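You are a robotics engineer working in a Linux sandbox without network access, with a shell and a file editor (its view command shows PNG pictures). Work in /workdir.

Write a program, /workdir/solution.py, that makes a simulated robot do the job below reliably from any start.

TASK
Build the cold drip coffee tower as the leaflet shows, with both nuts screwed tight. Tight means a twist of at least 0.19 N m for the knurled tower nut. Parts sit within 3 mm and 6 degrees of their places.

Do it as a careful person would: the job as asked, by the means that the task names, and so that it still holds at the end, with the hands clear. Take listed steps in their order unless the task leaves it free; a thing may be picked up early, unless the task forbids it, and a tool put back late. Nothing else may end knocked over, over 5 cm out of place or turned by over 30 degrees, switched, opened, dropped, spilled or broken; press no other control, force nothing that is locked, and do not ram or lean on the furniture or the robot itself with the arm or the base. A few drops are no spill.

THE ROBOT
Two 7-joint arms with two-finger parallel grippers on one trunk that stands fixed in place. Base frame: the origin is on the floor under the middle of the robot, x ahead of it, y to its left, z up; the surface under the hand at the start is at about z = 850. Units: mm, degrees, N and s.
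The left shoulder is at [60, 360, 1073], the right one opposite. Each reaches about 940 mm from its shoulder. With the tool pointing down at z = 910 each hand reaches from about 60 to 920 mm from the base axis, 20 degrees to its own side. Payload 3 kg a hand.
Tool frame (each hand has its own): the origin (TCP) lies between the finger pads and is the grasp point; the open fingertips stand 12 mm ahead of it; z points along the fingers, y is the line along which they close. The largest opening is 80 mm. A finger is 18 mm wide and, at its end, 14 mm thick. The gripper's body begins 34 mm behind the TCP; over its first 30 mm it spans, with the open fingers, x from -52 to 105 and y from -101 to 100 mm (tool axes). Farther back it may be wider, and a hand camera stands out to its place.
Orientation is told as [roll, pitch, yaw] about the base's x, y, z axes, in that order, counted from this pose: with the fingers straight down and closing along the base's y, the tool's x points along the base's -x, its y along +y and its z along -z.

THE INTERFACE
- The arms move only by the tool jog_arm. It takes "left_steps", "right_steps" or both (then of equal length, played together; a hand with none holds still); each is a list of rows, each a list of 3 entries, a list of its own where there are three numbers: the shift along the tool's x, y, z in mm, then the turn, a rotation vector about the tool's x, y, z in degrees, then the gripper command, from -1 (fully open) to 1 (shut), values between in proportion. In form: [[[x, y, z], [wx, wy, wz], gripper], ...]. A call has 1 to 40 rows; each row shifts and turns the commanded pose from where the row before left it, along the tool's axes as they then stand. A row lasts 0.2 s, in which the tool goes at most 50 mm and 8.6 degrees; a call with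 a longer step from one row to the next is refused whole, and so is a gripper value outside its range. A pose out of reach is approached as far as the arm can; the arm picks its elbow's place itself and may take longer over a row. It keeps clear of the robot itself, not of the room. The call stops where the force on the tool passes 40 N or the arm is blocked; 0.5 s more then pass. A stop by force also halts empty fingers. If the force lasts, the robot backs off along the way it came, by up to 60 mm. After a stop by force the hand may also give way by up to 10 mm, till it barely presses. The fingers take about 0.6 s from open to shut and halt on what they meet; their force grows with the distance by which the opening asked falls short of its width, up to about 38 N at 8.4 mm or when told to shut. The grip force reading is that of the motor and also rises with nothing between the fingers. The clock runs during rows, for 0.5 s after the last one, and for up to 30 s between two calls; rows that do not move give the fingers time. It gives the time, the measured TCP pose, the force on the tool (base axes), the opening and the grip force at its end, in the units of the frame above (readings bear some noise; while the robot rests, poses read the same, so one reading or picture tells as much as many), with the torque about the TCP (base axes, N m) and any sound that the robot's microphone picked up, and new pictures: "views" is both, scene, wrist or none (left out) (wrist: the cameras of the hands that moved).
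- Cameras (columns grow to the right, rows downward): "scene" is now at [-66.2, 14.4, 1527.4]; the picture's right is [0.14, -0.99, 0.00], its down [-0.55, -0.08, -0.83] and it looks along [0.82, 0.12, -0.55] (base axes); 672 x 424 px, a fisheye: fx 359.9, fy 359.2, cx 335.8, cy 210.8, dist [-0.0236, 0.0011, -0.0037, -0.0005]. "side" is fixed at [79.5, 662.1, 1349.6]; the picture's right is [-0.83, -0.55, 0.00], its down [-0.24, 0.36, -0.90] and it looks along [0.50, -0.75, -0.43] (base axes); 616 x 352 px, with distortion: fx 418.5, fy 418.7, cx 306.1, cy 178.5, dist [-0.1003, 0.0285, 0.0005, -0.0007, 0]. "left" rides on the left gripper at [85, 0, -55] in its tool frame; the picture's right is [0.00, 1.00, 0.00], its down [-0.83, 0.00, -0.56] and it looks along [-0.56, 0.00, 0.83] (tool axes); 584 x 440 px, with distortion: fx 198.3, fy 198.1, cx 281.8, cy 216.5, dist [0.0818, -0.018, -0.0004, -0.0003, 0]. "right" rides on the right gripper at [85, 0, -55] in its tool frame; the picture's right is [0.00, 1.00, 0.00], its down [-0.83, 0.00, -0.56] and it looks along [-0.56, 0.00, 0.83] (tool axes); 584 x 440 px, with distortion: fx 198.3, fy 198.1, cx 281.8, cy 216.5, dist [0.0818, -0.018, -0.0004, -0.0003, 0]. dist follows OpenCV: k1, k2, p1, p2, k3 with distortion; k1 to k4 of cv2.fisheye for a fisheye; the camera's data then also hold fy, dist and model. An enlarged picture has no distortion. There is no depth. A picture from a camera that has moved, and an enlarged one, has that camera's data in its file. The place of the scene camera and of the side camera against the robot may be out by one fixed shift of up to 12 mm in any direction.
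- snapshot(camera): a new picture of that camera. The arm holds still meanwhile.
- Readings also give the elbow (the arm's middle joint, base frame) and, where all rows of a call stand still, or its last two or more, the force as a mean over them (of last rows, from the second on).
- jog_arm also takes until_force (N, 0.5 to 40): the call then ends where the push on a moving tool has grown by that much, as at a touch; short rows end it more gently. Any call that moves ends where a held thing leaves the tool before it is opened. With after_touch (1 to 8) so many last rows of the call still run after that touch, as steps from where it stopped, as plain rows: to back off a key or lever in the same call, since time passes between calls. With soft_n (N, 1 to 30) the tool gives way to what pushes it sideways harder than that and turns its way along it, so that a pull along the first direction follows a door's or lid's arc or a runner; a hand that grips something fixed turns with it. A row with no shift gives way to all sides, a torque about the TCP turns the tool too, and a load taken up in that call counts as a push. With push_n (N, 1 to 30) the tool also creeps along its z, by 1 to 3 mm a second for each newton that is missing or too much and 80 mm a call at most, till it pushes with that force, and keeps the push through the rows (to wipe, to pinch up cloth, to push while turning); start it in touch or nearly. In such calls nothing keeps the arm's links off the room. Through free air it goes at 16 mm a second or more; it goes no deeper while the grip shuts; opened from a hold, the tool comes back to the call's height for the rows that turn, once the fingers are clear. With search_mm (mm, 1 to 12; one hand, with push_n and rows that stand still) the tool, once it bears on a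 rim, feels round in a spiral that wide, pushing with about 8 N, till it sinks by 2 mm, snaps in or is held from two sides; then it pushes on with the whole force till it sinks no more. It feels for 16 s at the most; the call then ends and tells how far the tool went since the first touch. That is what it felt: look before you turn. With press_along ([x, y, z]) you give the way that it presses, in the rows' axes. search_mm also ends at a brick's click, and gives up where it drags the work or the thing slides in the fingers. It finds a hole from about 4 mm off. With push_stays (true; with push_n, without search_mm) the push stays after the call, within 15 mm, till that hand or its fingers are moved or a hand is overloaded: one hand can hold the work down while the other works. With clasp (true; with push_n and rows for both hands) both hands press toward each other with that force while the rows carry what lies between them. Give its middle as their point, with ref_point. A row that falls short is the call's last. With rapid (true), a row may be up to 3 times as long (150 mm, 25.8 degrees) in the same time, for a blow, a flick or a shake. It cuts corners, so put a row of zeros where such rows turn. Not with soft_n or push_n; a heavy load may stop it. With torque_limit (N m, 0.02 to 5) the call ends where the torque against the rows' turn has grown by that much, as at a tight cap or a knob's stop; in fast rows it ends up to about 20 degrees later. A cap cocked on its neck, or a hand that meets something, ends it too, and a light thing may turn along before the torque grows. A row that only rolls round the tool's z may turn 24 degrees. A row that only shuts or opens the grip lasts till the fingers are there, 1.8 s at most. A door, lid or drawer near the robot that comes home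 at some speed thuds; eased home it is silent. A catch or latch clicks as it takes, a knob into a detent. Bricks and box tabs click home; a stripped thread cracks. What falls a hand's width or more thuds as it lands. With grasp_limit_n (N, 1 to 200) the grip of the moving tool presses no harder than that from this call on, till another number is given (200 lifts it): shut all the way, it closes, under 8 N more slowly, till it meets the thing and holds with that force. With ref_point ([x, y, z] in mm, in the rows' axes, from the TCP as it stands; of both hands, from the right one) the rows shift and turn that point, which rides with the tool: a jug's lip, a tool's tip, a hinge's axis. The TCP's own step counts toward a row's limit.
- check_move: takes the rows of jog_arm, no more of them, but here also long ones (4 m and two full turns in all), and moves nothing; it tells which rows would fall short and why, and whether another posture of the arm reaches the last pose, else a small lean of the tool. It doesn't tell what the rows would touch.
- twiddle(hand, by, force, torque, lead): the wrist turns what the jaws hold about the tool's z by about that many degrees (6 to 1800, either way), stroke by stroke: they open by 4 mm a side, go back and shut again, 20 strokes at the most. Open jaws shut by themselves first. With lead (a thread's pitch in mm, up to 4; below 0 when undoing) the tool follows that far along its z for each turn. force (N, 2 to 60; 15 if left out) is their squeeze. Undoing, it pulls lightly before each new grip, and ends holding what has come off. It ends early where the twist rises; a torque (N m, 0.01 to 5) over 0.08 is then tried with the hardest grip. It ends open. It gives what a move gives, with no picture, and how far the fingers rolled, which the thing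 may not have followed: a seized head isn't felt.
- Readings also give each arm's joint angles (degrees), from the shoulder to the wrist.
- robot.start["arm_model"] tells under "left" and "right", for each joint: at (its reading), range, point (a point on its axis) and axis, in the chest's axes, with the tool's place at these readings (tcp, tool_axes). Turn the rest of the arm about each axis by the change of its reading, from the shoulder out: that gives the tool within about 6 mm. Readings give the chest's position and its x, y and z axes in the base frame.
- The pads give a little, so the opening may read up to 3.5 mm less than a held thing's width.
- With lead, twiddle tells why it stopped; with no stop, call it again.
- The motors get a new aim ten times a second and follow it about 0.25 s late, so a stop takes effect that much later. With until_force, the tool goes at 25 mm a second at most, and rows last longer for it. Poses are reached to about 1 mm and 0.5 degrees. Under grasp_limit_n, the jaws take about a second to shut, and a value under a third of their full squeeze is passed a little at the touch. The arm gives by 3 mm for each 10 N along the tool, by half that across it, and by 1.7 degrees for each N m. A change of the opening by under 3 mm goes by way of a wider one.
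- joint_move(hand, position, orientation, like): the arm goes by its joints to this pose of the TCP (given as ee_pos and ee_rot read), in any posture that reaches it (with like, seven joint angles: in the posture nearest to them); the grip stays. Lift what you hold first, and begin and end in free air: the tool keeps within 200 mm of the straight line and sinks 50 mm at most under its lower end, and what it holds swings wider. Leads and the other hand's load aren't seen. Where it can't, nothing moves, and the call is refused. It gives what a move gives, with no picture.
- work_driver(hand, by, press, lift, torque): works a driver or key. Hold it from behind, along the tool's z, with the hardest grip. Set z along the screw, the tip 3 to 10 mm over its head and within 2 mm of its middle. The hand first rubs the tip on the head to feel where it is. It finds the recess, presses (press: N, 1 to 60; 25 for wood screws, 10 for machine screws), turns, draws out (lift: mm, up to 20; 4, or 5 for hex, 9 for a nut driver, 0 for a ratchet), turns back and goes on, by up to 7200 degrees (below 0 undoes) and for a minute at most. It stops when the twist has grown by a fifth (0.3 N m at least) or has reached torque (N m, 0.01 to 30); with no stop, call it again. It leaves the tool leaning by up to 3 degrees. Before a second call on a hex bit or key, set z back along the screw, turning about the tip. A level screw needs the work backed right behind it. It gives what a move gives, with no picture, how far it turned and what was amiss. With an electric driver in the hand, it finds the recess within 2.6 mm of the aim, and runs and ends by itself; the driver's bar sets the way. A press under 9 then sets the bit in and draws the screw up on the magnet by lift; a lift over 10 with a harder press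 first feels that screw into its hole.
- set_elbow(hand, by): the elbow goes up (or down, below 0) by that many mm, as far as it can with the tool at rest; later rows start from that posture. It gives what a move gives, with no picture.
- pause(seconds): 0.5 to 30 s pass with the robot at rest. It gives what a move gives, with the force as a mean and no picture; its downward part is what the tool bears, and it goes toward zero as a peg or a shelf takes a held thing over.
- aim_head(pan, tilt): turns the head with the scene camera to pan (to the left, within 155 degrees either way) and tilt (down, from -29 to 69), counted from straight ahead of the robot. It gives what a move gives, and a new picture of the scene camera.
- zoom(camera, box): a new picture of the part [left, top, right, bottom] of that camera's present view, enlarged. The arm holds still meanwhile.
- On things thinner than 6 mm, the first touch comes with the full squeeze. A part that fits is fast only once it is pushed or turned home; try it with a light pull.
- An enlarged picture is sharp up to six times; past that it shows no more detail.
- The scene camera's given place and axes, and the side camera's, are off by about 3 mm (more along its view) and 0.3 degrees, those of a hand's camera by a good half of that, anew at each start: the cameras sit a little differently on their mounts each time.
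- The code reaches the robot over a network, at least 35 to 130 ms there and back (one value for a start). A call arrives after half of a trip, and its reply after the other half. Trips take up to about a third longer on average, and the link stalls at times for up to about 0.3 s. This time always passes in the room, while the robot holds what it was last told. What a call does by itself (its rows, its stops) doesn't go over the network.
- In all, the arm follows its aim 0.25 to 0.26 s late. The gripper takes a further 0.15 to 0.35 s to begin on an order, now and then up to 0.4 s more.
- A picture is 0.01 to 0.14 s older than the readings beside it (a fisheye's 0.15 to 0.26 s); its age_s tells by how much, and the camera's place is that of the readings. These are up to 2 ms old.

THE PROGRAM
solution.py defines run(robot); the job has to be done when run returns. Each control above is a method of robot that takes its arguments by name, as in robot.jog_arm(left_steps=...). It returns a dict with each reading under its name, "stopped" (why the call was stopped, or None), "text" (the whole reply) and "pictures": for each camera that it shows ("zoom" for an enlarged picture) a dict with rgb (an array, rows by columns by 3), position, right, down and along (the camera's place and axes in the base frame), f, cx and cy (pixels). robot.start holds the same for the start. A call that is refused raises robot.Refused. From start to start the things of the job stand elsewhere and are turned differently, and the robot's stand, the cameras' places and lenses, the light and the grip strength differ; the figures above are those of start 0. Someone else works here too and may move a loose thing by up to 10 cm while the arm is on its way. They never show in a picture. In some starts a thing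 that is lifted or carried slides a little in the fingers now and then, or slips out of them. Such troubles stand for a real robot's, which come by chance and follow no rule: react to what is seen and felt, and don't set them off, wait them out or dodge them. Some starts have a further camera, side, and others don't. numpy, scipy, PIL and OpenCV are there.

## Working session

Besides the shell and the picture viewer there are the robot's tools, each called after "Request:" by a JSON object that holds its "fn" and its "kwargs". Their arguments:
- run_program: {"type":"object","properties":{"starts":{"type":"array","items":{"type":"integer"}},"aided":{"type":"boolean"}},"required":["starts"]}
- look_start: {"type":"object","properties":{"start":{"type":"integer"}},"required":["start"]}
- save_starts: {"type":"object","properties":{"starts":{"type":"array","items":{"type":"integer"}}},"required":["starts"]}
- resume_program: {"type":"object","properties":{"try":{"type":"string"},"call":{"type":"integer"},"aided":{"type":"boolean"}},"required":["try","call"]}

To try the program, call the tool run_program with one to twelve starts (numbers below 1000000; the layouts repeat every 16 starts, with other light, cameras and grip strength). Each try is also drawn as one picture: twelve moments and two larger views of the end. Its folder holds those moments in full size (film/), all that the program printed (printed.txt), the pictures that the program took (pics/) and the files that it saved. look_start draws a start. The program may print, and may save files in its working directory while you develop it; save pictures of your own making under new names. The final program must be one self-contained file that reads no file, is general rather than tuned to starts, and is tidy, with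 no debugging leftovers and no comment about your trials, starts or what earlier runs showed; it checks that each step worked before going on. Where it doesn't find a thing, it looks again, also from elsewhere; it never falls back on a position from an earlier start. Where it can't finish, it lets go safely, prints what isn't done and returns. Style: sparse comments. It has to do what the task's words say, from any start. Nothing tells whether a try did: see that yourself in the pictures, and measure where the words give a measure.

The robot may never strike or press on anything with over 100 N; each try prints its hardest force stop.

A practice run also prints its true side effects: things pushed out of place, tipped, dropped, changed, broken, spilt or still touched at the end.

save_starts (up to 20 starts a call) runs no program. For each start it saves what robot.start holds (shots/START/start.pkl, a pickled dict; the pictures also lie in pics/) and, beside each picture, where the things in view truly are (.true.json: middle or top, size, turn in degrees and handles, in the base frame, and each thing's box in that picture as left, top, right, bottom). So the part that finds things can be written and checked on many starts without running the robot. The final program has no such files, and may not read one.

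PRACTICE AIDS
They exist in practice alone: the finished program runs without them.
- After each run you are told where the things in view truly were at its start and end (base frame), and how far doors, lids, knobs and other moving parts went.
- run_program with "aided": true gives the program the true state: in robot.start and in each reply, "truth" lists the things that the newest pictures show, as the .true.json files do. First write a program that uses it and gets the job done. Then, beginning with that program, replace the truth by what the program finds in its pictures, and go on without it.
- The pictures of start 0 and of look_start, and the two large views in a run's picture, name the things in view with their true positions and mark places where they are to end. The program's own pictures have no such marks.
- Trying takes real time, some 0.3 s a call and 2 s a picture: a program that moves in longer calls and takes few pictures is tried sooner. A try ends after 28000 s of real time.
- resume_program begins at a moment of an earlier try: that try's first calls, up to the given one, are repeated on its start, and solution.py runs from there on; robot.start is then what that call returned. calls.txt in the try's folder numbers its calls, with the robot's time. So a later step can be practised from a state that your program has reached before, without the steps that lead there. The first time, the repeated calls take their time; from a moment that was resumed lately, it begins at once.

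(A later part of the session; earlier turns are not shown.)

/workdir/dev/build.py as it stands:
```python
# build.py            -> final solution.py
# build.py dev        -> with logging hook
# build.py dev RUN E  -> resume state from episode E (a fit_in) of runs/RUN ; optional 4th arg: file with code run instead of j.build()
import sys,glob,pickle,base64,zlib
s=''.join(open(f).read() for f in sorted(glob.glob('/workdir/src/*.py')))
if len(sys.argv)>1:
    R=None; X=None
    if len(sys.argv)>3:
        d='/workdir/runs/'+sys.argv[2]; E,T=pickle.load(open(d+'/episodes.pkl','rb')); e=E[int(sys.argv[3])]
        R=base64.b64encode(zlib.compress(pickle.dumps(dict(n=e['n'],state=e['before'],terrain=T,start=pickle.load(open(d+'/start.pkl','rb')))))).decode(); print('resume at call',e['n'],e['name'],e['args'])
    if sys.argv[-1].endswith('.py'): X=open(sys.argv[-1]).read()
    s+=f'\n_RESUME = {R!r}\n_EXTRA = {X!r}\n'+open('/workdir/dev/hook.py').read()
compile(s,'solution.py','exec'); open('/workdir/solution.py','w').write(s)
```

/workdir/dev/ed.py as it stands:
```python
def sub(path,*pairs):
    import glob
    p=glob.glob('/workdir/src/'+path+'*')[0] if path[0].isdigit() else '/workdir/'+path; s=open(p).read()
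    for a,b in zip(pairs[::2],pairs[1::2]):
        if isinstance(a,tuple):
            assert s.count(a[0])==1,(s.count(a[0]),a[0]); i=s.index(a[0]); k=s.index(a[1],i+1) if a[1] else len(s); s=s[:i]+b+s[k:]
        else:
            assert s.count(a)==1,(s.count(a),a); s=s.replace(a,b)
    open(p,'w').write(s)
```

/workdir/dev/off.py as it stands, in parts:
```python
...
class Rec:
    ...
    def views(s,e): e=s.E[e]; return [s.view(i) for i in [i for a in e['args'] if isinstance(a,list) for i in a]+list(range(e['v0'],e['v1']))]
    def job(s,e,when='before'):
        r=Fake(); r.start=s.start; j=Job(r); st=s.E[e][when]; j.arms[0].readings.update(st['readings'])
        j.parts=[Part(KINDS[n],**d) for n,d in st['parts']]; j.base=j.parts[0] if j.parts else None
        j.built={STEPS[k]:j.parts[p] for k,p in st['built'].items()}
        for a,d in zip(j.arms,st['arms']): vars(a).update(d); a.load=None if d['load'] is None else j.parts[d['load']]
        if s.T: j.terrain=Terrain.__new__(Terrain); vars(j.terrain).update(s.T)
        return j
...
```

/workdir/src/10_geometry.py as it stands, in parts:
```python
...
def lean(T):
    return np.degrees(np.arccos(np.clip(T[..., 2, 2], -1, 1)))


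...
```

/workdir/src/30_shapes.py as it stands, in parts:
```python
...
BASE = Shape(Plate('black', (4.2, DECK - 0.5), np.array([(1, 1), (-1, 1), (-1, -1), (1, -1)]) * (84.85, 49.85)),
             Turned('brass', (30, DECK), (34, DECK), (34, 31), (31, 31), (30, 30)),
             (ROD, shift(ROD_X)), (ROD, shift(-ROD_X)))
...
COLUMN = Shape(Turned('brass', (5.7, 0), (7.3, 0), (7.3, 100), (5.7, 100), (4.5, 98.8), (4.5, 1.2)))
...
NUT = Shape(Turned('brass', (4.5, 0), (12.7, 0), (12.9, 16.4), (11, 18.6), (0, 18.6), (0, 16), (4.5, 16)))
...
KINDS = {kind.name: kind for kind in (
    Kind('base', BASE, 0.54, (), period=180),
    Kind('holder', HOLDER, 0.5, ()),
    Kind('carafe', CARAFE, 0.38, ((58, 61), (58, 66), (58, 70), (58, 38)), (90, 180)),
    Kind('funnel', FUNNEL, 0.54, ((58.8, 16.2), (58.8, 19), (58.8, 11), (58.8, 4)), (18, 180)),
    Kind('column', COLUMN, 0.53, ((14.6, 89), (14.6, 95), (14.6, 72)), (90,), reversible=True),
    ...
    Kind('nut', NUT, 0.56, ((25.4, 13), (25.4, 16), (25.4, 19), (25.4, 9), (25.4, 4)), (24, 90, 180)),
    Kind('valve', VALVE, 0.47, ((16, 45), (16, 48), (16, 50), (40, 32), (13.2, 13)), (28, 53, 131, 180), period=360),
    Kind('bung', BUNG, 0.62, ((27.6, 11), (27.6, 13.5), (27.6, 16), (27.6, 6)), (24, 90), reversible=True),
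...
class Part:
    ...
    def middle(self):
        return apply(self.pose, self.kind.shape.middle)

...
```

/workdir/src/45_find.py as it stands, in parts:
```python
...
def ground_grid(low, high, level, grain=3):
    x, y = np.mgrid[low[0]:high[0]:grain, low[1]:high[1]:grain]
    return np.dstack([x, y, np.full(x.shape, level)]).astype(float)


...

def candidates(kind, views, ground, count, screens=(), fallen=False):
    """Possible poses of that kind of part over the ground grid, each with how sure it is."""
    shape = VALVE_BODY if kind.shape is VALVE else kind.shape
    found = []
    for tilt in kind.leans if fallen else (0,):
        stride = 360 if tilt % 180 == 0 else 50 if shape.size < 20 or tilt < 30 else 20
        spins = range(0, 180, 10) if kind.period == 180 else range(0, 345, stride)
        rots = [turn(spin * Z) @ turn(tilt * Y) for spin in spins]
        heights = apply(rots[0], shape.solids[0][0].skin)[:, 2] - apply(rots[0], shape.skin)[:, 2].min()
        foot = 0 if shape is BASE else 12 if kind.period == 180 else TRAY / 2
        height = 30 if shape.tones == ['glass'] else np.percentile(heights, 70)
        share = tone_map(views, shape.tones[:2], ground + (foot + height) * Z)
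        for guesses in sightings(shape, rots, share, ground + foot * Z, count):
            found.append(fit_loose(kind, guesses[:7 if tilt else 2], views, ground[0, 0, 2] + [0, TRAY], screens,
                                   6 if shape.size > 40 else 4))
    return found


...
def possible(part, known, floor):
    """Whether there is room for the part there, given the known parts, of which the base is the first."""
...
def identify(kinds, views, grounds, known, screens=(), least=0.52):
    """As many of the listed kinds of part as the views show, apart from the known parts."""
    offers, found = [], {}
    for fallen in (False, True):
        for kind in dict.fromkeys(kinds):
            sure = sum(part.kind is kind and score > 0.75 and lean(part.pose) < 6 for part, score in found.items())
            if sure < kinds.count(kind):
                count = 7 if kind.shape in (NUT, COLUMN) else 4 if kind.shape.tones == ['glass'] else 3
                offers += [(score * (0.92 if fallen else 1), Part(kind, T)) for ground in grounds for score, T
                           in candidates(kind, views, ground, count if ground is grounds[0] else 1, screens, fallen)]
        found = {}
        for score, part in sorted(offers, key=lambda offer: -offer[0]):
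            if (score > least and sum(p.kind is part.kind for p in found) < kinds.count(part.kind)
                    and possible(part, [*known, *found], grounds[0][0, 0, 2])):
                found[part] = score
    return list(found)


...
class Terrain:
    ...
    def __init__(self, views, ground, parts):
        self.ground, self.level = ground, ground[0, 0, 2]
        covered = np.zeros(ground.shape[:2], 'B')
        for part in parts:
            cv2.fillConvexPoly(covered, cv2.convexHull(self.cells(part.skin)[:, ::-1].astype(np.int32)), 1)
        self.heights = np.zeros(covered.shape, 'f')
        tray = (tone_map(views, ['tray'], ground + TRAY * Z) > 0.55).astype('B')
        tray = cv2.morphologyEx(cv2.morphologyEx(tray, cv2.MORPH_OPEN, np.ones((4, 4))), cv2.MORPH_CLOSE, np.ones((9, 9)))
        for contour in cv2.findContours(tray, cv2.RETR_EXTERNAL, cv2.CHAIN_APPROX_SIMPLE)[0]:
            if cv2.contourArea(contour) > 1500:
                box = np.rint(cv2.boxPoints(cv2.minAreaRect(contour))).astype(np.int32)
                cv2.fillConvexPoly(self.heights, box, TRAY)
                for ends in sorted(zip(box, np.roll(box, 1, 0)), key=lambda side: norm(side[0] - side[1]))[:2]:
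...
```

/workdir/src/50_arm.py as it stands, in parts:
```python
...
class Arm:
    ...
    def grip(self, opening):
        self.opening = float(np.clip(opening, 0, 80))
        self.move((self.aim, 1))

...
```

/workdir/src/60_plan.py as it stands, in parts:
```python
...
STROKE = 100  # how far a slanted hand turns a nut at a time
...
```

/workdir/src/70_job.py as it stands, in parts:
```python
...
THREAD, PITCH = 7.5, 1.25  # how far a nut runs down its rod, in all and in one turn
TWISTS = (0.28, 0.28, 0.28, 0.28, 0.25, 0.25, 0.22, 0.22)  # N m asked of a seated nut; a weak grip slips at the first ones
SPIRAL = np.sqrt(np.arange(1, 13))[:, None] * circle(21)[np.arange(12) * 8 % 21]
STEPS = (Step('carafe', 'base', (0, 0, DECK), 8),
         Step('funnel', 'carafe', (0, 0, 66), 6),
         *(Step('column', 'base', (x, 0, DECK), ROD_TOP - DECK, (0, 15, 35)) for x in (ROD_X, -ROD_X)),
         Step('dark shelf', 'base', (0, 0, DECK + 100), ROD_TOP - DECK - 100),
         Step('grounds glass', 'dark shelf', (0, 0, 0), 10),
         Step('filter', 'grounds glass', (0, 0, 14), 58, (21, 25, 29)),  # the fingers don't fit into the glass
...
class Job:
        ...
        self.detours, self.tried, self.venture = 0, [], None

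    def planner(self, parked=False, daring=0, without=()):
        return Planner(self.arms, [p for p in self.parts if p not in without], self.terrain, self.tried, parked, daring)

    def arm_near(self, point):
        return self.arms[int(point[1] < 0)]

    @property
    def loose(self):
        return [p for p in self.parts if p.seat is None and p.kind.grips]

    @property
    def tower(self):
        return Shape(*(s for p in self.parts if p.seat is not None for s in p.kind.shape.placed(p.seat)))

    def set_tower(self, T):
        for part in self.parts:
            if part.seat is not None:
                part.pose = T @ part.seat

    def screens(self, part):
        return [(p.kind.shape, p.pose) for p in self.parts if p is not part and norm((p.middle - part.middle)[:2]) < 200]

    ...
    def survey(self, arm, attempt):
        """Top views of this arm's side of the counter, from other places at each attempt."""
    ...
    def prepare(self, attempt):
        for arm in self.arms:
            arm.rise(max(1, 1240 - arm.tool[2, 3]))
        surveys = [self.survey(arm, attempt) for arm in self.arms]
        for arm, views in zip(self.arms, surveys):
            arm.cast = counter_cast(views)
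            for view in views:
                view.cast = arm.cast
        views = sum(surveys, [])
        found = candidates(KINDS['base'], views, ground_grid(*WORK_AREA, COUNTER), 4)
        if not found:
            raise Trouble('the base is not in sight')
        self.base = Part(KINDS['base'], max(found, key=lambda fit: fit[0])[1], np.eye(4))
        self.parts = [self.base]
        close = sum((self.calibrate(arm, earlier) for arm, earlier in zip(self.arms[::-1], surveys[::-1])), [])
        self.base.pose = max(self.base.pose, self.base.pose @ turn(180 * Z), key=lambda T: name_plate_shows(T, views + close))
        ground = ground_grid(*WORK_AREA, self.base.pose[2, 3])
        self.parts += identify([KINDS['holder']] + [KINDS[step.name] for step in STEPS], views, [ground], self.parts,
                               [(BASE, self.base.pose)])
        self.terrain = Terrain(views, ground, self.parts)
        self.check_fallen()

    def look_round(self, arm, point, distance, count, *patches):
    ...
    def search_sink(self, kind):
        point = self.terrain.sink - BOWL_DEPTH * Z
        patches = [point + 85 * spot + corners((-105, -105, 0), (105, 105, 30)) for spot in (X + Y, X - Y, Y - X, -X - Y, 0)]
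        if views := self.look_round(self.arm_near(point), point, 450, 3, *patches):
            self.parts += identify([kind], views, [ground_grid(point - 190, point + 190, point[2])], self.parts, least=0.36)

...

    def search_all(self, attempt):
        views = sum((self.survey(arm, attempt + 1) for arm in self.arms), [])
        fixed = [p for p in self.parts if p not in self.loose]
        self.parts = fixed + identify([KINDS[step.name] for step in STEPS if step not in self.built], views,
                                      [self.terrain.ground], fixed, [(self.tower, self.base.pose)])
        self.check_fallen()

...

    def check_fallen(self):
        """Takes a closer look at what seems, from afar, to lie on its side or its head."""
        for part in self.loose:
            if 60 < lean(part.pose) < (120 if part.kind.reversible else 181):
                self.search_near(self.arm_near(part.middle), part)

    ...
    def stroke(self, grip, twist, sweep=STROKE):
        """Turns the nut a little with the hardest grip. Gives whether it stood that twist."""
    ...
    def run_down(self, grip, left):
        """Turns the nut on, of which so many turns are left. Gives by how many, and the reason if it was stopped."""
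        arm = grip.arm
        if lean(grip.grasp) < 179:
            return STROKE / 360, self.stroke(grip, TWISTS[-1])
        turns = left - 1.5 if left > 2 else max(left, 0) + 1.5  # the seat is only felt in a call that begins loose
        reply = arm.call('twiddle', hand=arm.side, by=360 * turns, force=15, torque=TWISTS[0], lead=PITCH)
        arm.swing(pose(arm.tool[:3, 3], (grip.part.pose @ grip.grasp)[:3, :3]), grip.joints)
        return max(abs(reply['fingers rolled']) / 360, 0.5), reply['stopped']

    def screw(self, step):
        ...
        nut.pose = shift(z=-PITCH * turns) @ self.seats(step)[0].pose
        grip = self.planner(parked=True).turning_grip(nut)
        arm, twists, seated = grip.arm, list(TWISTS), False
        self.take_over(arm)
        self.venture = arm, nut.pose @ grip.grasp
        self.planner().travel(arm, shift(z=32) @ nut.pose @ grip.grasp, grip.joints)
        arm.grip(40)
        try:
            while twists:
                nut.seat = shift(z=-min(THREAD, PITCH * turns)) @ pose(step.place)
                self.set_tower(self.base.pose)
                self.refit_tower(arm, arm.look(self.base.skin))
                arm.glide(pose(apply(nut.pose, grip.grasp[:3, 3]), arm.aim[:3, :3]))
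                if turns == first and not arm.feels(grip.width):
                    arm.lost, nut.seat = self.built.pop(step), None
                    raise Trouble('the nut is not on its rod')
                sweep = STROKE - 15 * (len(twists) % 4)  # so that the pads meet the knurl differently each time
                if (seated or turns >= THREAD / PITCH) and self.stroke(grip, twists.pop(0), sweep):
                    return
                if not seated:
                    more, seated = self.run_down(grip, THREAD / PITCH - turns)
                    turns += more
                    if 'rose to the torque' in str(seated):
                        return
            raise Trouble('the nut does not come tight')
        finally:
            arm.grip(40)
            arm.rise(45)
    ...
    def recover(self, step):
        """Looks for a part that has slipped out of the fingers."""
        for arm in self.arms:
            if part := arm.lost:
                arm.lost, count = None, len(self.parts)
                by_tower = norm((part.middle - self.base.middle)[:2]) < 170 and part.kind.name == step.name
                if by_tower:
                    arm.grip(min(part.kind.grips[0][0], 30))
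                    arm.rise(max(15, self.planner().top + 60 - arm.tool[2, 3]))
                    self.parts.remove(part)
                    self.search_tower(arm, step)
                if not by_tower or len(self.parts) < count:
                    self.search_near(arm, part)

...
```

View /workdir/pics/s.png

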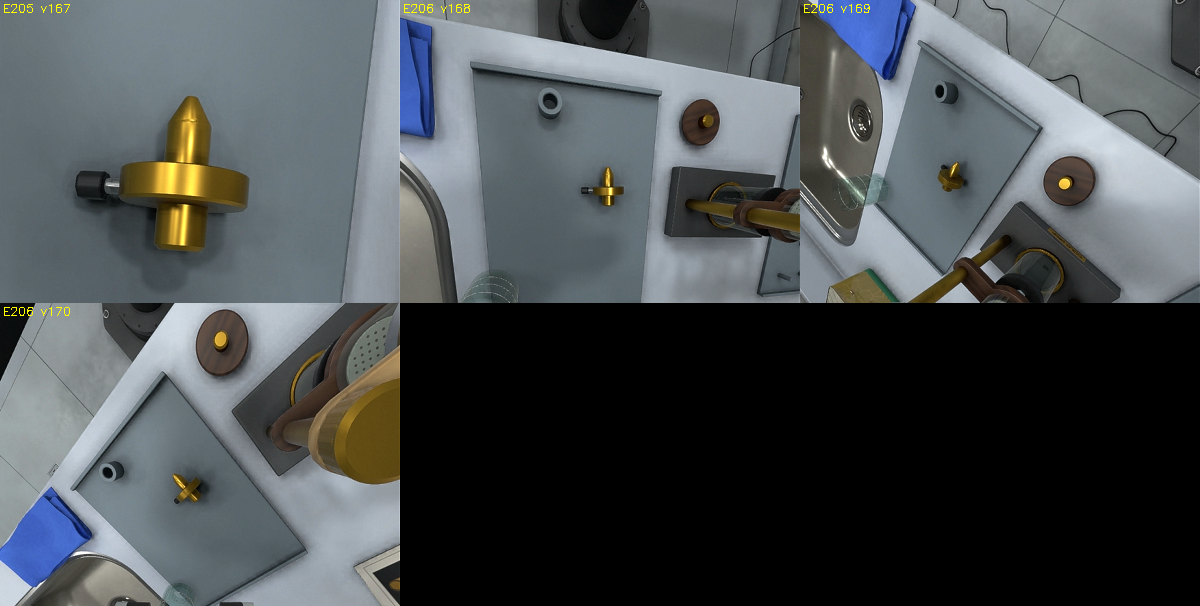

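```bash
cd /workdir; cat > /tmp/e.py <<'E'
exec(open('/workdir/dev/ed.py').read())
sub('30', "(28, 53, 131, 180), period=360", "(28, 53, 90, 131, 180), 360")
sub('45', "def candidates(kind, views, ground, count, screens=(), fallen=False):", "def candidates(kind, views, ground, count, screens=(), leans=(0,)):",
 "    for tilt in kind.leans if fallen else (0,):", "    for tilt in leans:",
 ("    offers, found = [], {}\n", "        found = {}\n"), """    offers, found = [], {}
    for stage, odds in enumerate((1, 0.92, 0.85)):
        for kind in dict.fromkeys(kinds):
            leans = ((0,), kind.leans, range(15, 180, 15) if kind.leans else ())[stage]
            sure = sum(part.kind is kind and (score > 0.62 if stage == 2 else score > 0.75 and lean(part.pose) < 6)
                       for part, score in found.items())
            if sure < kinds.count(kind):
                count = 7 if kind.shape in (NUT, COLUMN) else 4 if kind.shape.tones == ['glass'] else 3
                offers += [(score * odds, Part(kind, T)) for ground in grounds[:1 if stage == 2 else None] for score, T
                           in candidates(kind, views, ground, count if ground is grounds[0] else 1, screens, leans)]
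""")
sub('70', "TWISTS = (0.28, 0.28, 0.28, 0.28, 0.25, 0.25, 0.22, 0.22)  # N m asked of a seated nut; a weak grip slips at the first ones",
 "SEATED = 0.14  # N m that a nut stands only on its seat\nTWISTS = (0.28,) * 4 + (0.25, 0.25, 0.22, 0.22, 0.2, 0.2)  # N m asked of it; a weak grip slips at the first ones",
 "self.stroke(grip, TWISTS[-1])", "self.stroke(grip, 0.22)",
 ("                sweep = STROKE - 15", "                if not seated:"), """                if not seated and turns >= THREAD / PITCH:
                    seated = self.stroke(grip, SEATED)
                sweep = STROKE - 15 * (len(twists) % 4)  # so that the pads meet the knurl differently each time
                if seated and self.stroke(grip, twists.pop(0), sweep):
                    return
""", "            while twists:\n", "            while twists and turns < 3 * THREAD / PITCH:\n")
E
python3 /tmp/e.py; cat > /tmp/y.py <<'E'
exec(open('/workdir/dev/off.py').read())
R=Rec('027_start56'); j=R.job(206); vs=R.views(206); p=j.parts.pop(18); pt=np.r_[p.middle[:2],j.terrain.level]
for l in (p.kind.leans,(28,)):
    p.kind.leans=l; t=time.time(); print([(q.middle,lean(q.pose)) for q in identify([p.kind],vs,[ground_grid(pt-190,pt+190,pt[2])],j.parts,j.screens(p))],time.time()-t)
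E
python3 /tmp/y.py; for s in 64 63 53 55; do echo == $s; grep -E "> (search|find_tower|put_down)|< (observe|inspect).* False|!" runs/027_start$s/log.txt | sed -E 's/ +/ /g' | cut -c1-150 | grep -v "! fit_in"; done
```

```text
[(array([ 595.36, -154.76,  877.96]), np.float64(88.46232200291522))] 6.442685842514038
[(array([ 595.36, -154.76,  877.96]), np.float64(88.46232200291522))] 16.849590063095093
== 64
 144 218.0 > search_near E40 right ('part', 5, 'column')
 145 218.8 ! search_near Trouble('the right arm was stopped: stopped (right hand): the held thing left the tool; the commanded pose is now the measure
 145 218.8 ! recover Trouble('the right arm was stopped: stopped (right hand): the held thing left the tool; the commanded pose is now the measured on
 151 234.9 ! pick Trouble('the hand met something on its way to the column')
 418 542.4 > search_all E146 
== 63
 590 1139.2 > search_near E201 right ('part', 17, 'valve')
== 53
 660 1146.6 < inspect 0.4s False [ -0.7 0.2 219.9] lean 0.4 yaw 0.2 
 728 1235.5 ! pick Blocked('there is no free way for the left arm')
== 55
 280 367.2 ! carry Trouble('the grounds glass slipped out of the fingers')
 282 370.8 > search_tower E83 left ('step', 5, 'grounds glass')
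 291 382.8 < inspect 0.5s False [ 0.6 -0.1 124.1] lean 0.1 yaw 0.0 
```

```bash
cd /workdir; W=200 dev/mv 027_start64 133 160 | tail -36; echo; W=200 dev/mv 027_start55 277 282;  W=200 dev/lg 027_start55 291 302 | grep -E "< (choose|observe)"; W=200 dev/mv 027_start63 586 590;  W=200 dev/lg 027_start63 591 610 | grep -E "< (choose|observe)"
```

```text
135 > inspect E32 right ('step' 1 'funnel') ('part' 2 'funnel') [64]
135 < inspect True [-0.5 -0.2 90.3] lean 0.0 yaw -0.0 
135 < choose_grip right part [694.6 89. 858.] lean 0.0 yaw 0.0 grasp [0.7 -2.5 90.5] lean 120.0 yaw -75.0 tool [695.3 86.5 948.5] lean 120.0 yaw -75.0 q [8. 44. 15. 77. 55. 67. -113.]
136 joint r 0 [627.1 -16.9 1220.6] [50.8 -0.2 18.4] F [0.0 -0.3 0.1] w 67.6 
137 joint r 0 [713.3 20.2 1257.6] [-0.1 -60.1 105.2] F [0.4 -0.2 0.0] w 67.6 
138 joint r 0 [713.5 19.5 988.7] [-0.6 -60.2 105.5] F [-1.2 -0.1 0.0] w 67.6 
139 < observe True d[0.75 0.84 0.3] r[0.01 -0.03 -0.02] [695.3 89.9 858.3] lean 0.0 yaw -0.0 
140 jog_a r 12 uf4 [704.0 57.8 966.3] [-0.4 -60.0 105.4] F [0.3 0.2 0.0] w 29.3 
141 < observe True d[-0.03 -0.33 -0.11] r[0.03 0.04 -0.] [695.3 89.5 858.2] lean 0.0 yaw -0.0 
142 jog_a r 10 uf4 [696.5 86.5 948.9] [-0.4 -60.0 105.3] F [0.0 0.9 0.3] w 29.3 
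143 jog_a r 1 [696.5 86.5 948.9] [0.3 -60.0 104.8] F [0.1 -0.4 -0.6] w 14.7 
144 jog_a r 8 [696.9 88.4 1062.8] [0.3 -60.0 104.7] F [0.9 0.3 -0.8] w 0.0 
144 ! fit_in Trouble('the column slipped out of the fingers')
144 > search_near E40 right ('part' 5 'column')
145 joint r 0 [697.7 87.7 1062.4] [0.3 -60.0 104.6] F [0.0 -0.9 -0.3] w 0.0 stopped (right hand): the held thing left the tool; the commanded pose is now the measured one 
145 ! search_near Trouble('the right arm was stopped: stopped (right hand): the held thing left the tool; the commanded pose is now the measured one')
145 ! recover Trouble('the right arm was stopped: stopped (right hand): the held thing left the tool; the commanded pose is now the measured one')
145 < choose_grip right part [694.6 139. 858.] lean 0.0 yaw -0.0 grasp [0.7 -2.5 90.5] lean 120.0 yaw -75.0 tool [695.3 136.5 948.5] lean 120.0 yaw -75.0 q [12. 48. 16. 72. 54. 65. -109.]
146 joint r 0 [713.6 70.0 989.3] [0.1 -60.1 104.9] F [-0.2 0.4 -0.6] w 0.0 
147 < observe True d[1.17 -0.23 -0.67] r[0.02 -0. -0.] [695.8 138.8 857.3] lean 0.0 yaw -0.0 
148 jog_a r 12 uf4 [703.8 106.7 965.8] [0.2 -60.1 104.7] F [0.7 -0.4 -1.4] w 29.8 
149 < observe True d[-0.43 0.37 0.26] r[0.02 -0.09 0.] [695.4 139.2 857.5] lean 0.1 yaw -0.0 
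150 jog_a r 10 uf4 [698.4 128.3 954.7] [0.3 -59.9 104.6] F [0.2 -0.4 2.3] w 29.8 stopped in row 8 (right hand): the force on the tool changed by as much as was asked;
151 jog_a r 7 [711.9 69.5 988.6] [0.2 -60.0 104.7] F [0.5 0.4 0.1] w 29.8 
151 ! pick Trouble('the hand met something on its way to the column')
151 ! fit_in Trouble('the hand met something on its way to the column')
151 < choose_grip right part [695.2 239. 857.6] lean 0.0 yaw -0.0 grasp [-2.6 0. 96.5] lean 120.0 yaw 180.0 tool [692.6 239. 954.1] lean 120.0 yaw -180.0 q [71. 46. -27. 79. -58. 34. 100.]
152 joint r 0 [637.4 86.9 1116.9] [20.5 -25.9 79.3] F [-0.9 -0.8 0.3] w 29.8 
153 joint r 0 [607.1 46.9 1257.3] [-5.6 -7.5 43.6] F [0.1 -0.4 -0.4] w 29.8 
154 joint r 0 [663.4 140.6 1077.8] [-17.2 -29.8 14.8] F [0.0 0.4 0.0] w 29.8 
155 joint r 0 [622.8 238.7 994.2] [0.0 -59.9 0.2] F [-0.5 -0.5 -0.2] w 29.8 
156 < observe True d[-0.1 0.67 0.12] r[-0.01 -0.04 0.] [695.1 239.6 857.7] lean 0.0 yaw -0.0 
157 jog_a r 12 uf4 [660.8 239.1 973.1] [0.0 -59.8 0.2] F [0.3 -0.1 -1.0] w 29.8 
158 < observe True d[-0.04 0.17 -0.04] r[0.03 0.02 0.] [695. 239.8 857.7] lean 0.0 yaw -0.0 
159 jog_a r 10 uf4 [691.6 239.4 954.4] [-0.1 -59.8 0.2] F [-0.4 0.3 -0.4] w 29.8 
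160 jog_a r 1 [692.8 239.6 954.6] [-0.1 -59.8 0.3] F [0.9 -0.3 -0.2] w 14.3 

277 jog_a l 10 uf4 [498.8 40.8 913.6] [0.0 0.3 -134.8] F [-0.2 -0.2 0.6] w 65.0 
278 jog_a l 1 [498.6 40.9 913.6] [0.1 -0.4 -134.8] F [-0.2 0.4 0.1] w 49.5 
279 jog_a l 9 [498.8 42.0 1038.3] [0.1 -0.4 -134.8] F [0.2 -0.4 0.1] w 50.0 
280 joint l 0 [498.1 44.0 1046.5] [0.1 -0.4 -135.1] F [-0.5 0.8 2.5] w 0.1 stopped (left hand): the held thing left the tool; the commanded pose is now the measured one 
280 ! carry Trouble('the grounds glass slipped out of the fingers')
280 ! fit_in Trouble('the grounds glass slipped out of the fingers')
281 jog_a l 1 [497.6 42.6 1044.1] [0.0 -0.4 -135.3] F [-0.6 -0.7 -0.2] w 30.2 
282 jog_a l 9 [497.5 43.3 1167.2] [0.0 -0.4 -135.3] F [0.4 0.1 -0.1] w 30.2 
282 > search_tower E83 left ('step' 5 'grounds glass')
 291 382.8 < choose_grip right part [446.4 -25.6 877.] lean 89.7 yaw -48.0 grasp [-2.9 -0. 38.8] lean 105.0 yaw 0.1 tool [477.9 -48.2 880.1] lean 165.3 yaw -35.6 q [29. 8. 2. 125. 16. 54. -124.]
 295 395.4 < observe True d[1.13 -4.26 -0.24] r[-0.18 -0.33 -0.36] [447.5 -29.9 876.7] lean 89.3 yaw -38.3 
 297 398.6 < observe True d[-2.19 1.55 -2.25] r[0.12 0.16 -0.06] [445.3 -28.4 874.5] lean 89.5 yaw -39.2 
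586 jog_a r 12 uf4 [596.8 -354.6 913.2] [-25.3 16.6 -161.3] F [0.1 -0.3 1.5] w 31.0 
587 < observe True d[-0.01 0.08 0.31] r[0.01 0.02 0.09] [626.4 -307.7 850.9] lean 52.7 yaw -112.0 
588 jog_a r 10 uf4 [599.6 -337.0 882.7] [-25.3 16.6 -161.3] F [0.0 1.0 0.1] w 31.0 
589 jog_a r 1 [599.5 -337.0 882.8] [-25.3 16.6 -161.3] F [-0.8 0.3 0.6] w 15.3 
590 jog_a r 9 [599.9 -336.2 990.4] [-25.3 16.7 -161.2] F [-0.2 -0.7 0.8] w 0.0 stopped in row 9 (right hand): the held thing left the tool; the commanded pose is now th
590 ! fit_in Trouble('the valve slipped out of the fingers')
590 > search_near E201 right ('part' 17 'valve')
 598 1150.5 < choose_grip right part [607.7 -310.5 851.1] lean 53.9 yaw -93.0 grasp [-1. 1.1 50.6] lean 150.0 yaw -46.0 tool [578. -337.3 882.1] lean 154.3 yaw -152.6 q [-10. -1. 5. 141. 43. 35. -69.]
 600 1158.7 < observe True d[0.65 -0.32 -0.24] r[-0.51 0.5 0.13] [608.4 -310.8 850.9] lean 53.2 yaw -93.3 
 602 1162.1 < observe True d[-0.24 -0.54 0.75] r[0.17 -0.67 -0.41] [608.1 -311.4 851.6] lean 53.8 yaw -93.1 
```

```bash
cd /workdir; cat > /tmp/e.py <<'E'
exec(open('/workdir/dev/ed.py').read())
sub('70', ("    def search_all(self", "    def check_fallen"), '''    def count(self, kind):
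        return sum(p.kind is kind for p in self.loose)

    def search_all(self, attempt):
        views = sum((self.survey(arm, attempt + 1) for arm in self.arms), [])
        earlier, fixed = self.loose, [p for p in self.parts if p not in self.loose]
        self.parts = fixed + identify(self.needed, views, [self.terrain.ground], fixed, [(self.tower, self.base.pose)])
        for part in earlier:  # the tower may hide it now
            if self.count(part.kind) < self.needed.count(part.kind) and possible(part, self.parts, 0):
                self.parts.append(part)
        self.check_fallen([p for p in self.loose if p not in earlier])

    def find(self, kind, attempt):
        """Gives whether a loose part of that kind is known, after a search if need be."""
        if self.count(kind) < (self.needed.count(kind) if attempt < 2 else 1) and not any(a.load for a in self.arms):
            self.search_all(attempt)
        if not self.count(kind):
            self.search_sink(kind)
        return self.count(kind) > 0

''', "    def check_fallen(self):", "    def check_fallen(self, parts):", "        for part in self.loose:\n            if 60 <", "        for part in parts:\n            if 60 <",
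 "        self.check_fallen()\n", "        self.check_fallen(self.loose)\n",
 "identify([KINDS['holder']] + [KINDS[step.name] for step in STEPS], views, [ground], self.parts,\n                               [(BASE, self.base.pose)])", "identify([KINDS['holder'], *self.needed], views, [ground], self.parts, [(BASE, self.base.pose)])",
 "    @property\n    def tower(self):", """    @property
    def needed(self):
        return [KINDS[step.name] for step in STEPS if step not in self.built]

    @property
    def tower(self):""",
 """                if by_tower:
                    arm.grip(min(part.kind.grips[0][0], 30))
""", """                arm.grip(min(part.kind.grips[0][0], 30))
                if by_tower:
""")
E
python3 /tmp/e.py; python3 dev/build.py dev; export OMP_NUM_THREADS=1 OPENBLAS_NUM_THREADS=1; (nice timeout 3000 python3 dev/t12.py "range(100,190)" > /tmp/t12a 2>&1 &)
```

```text
(no output)
```

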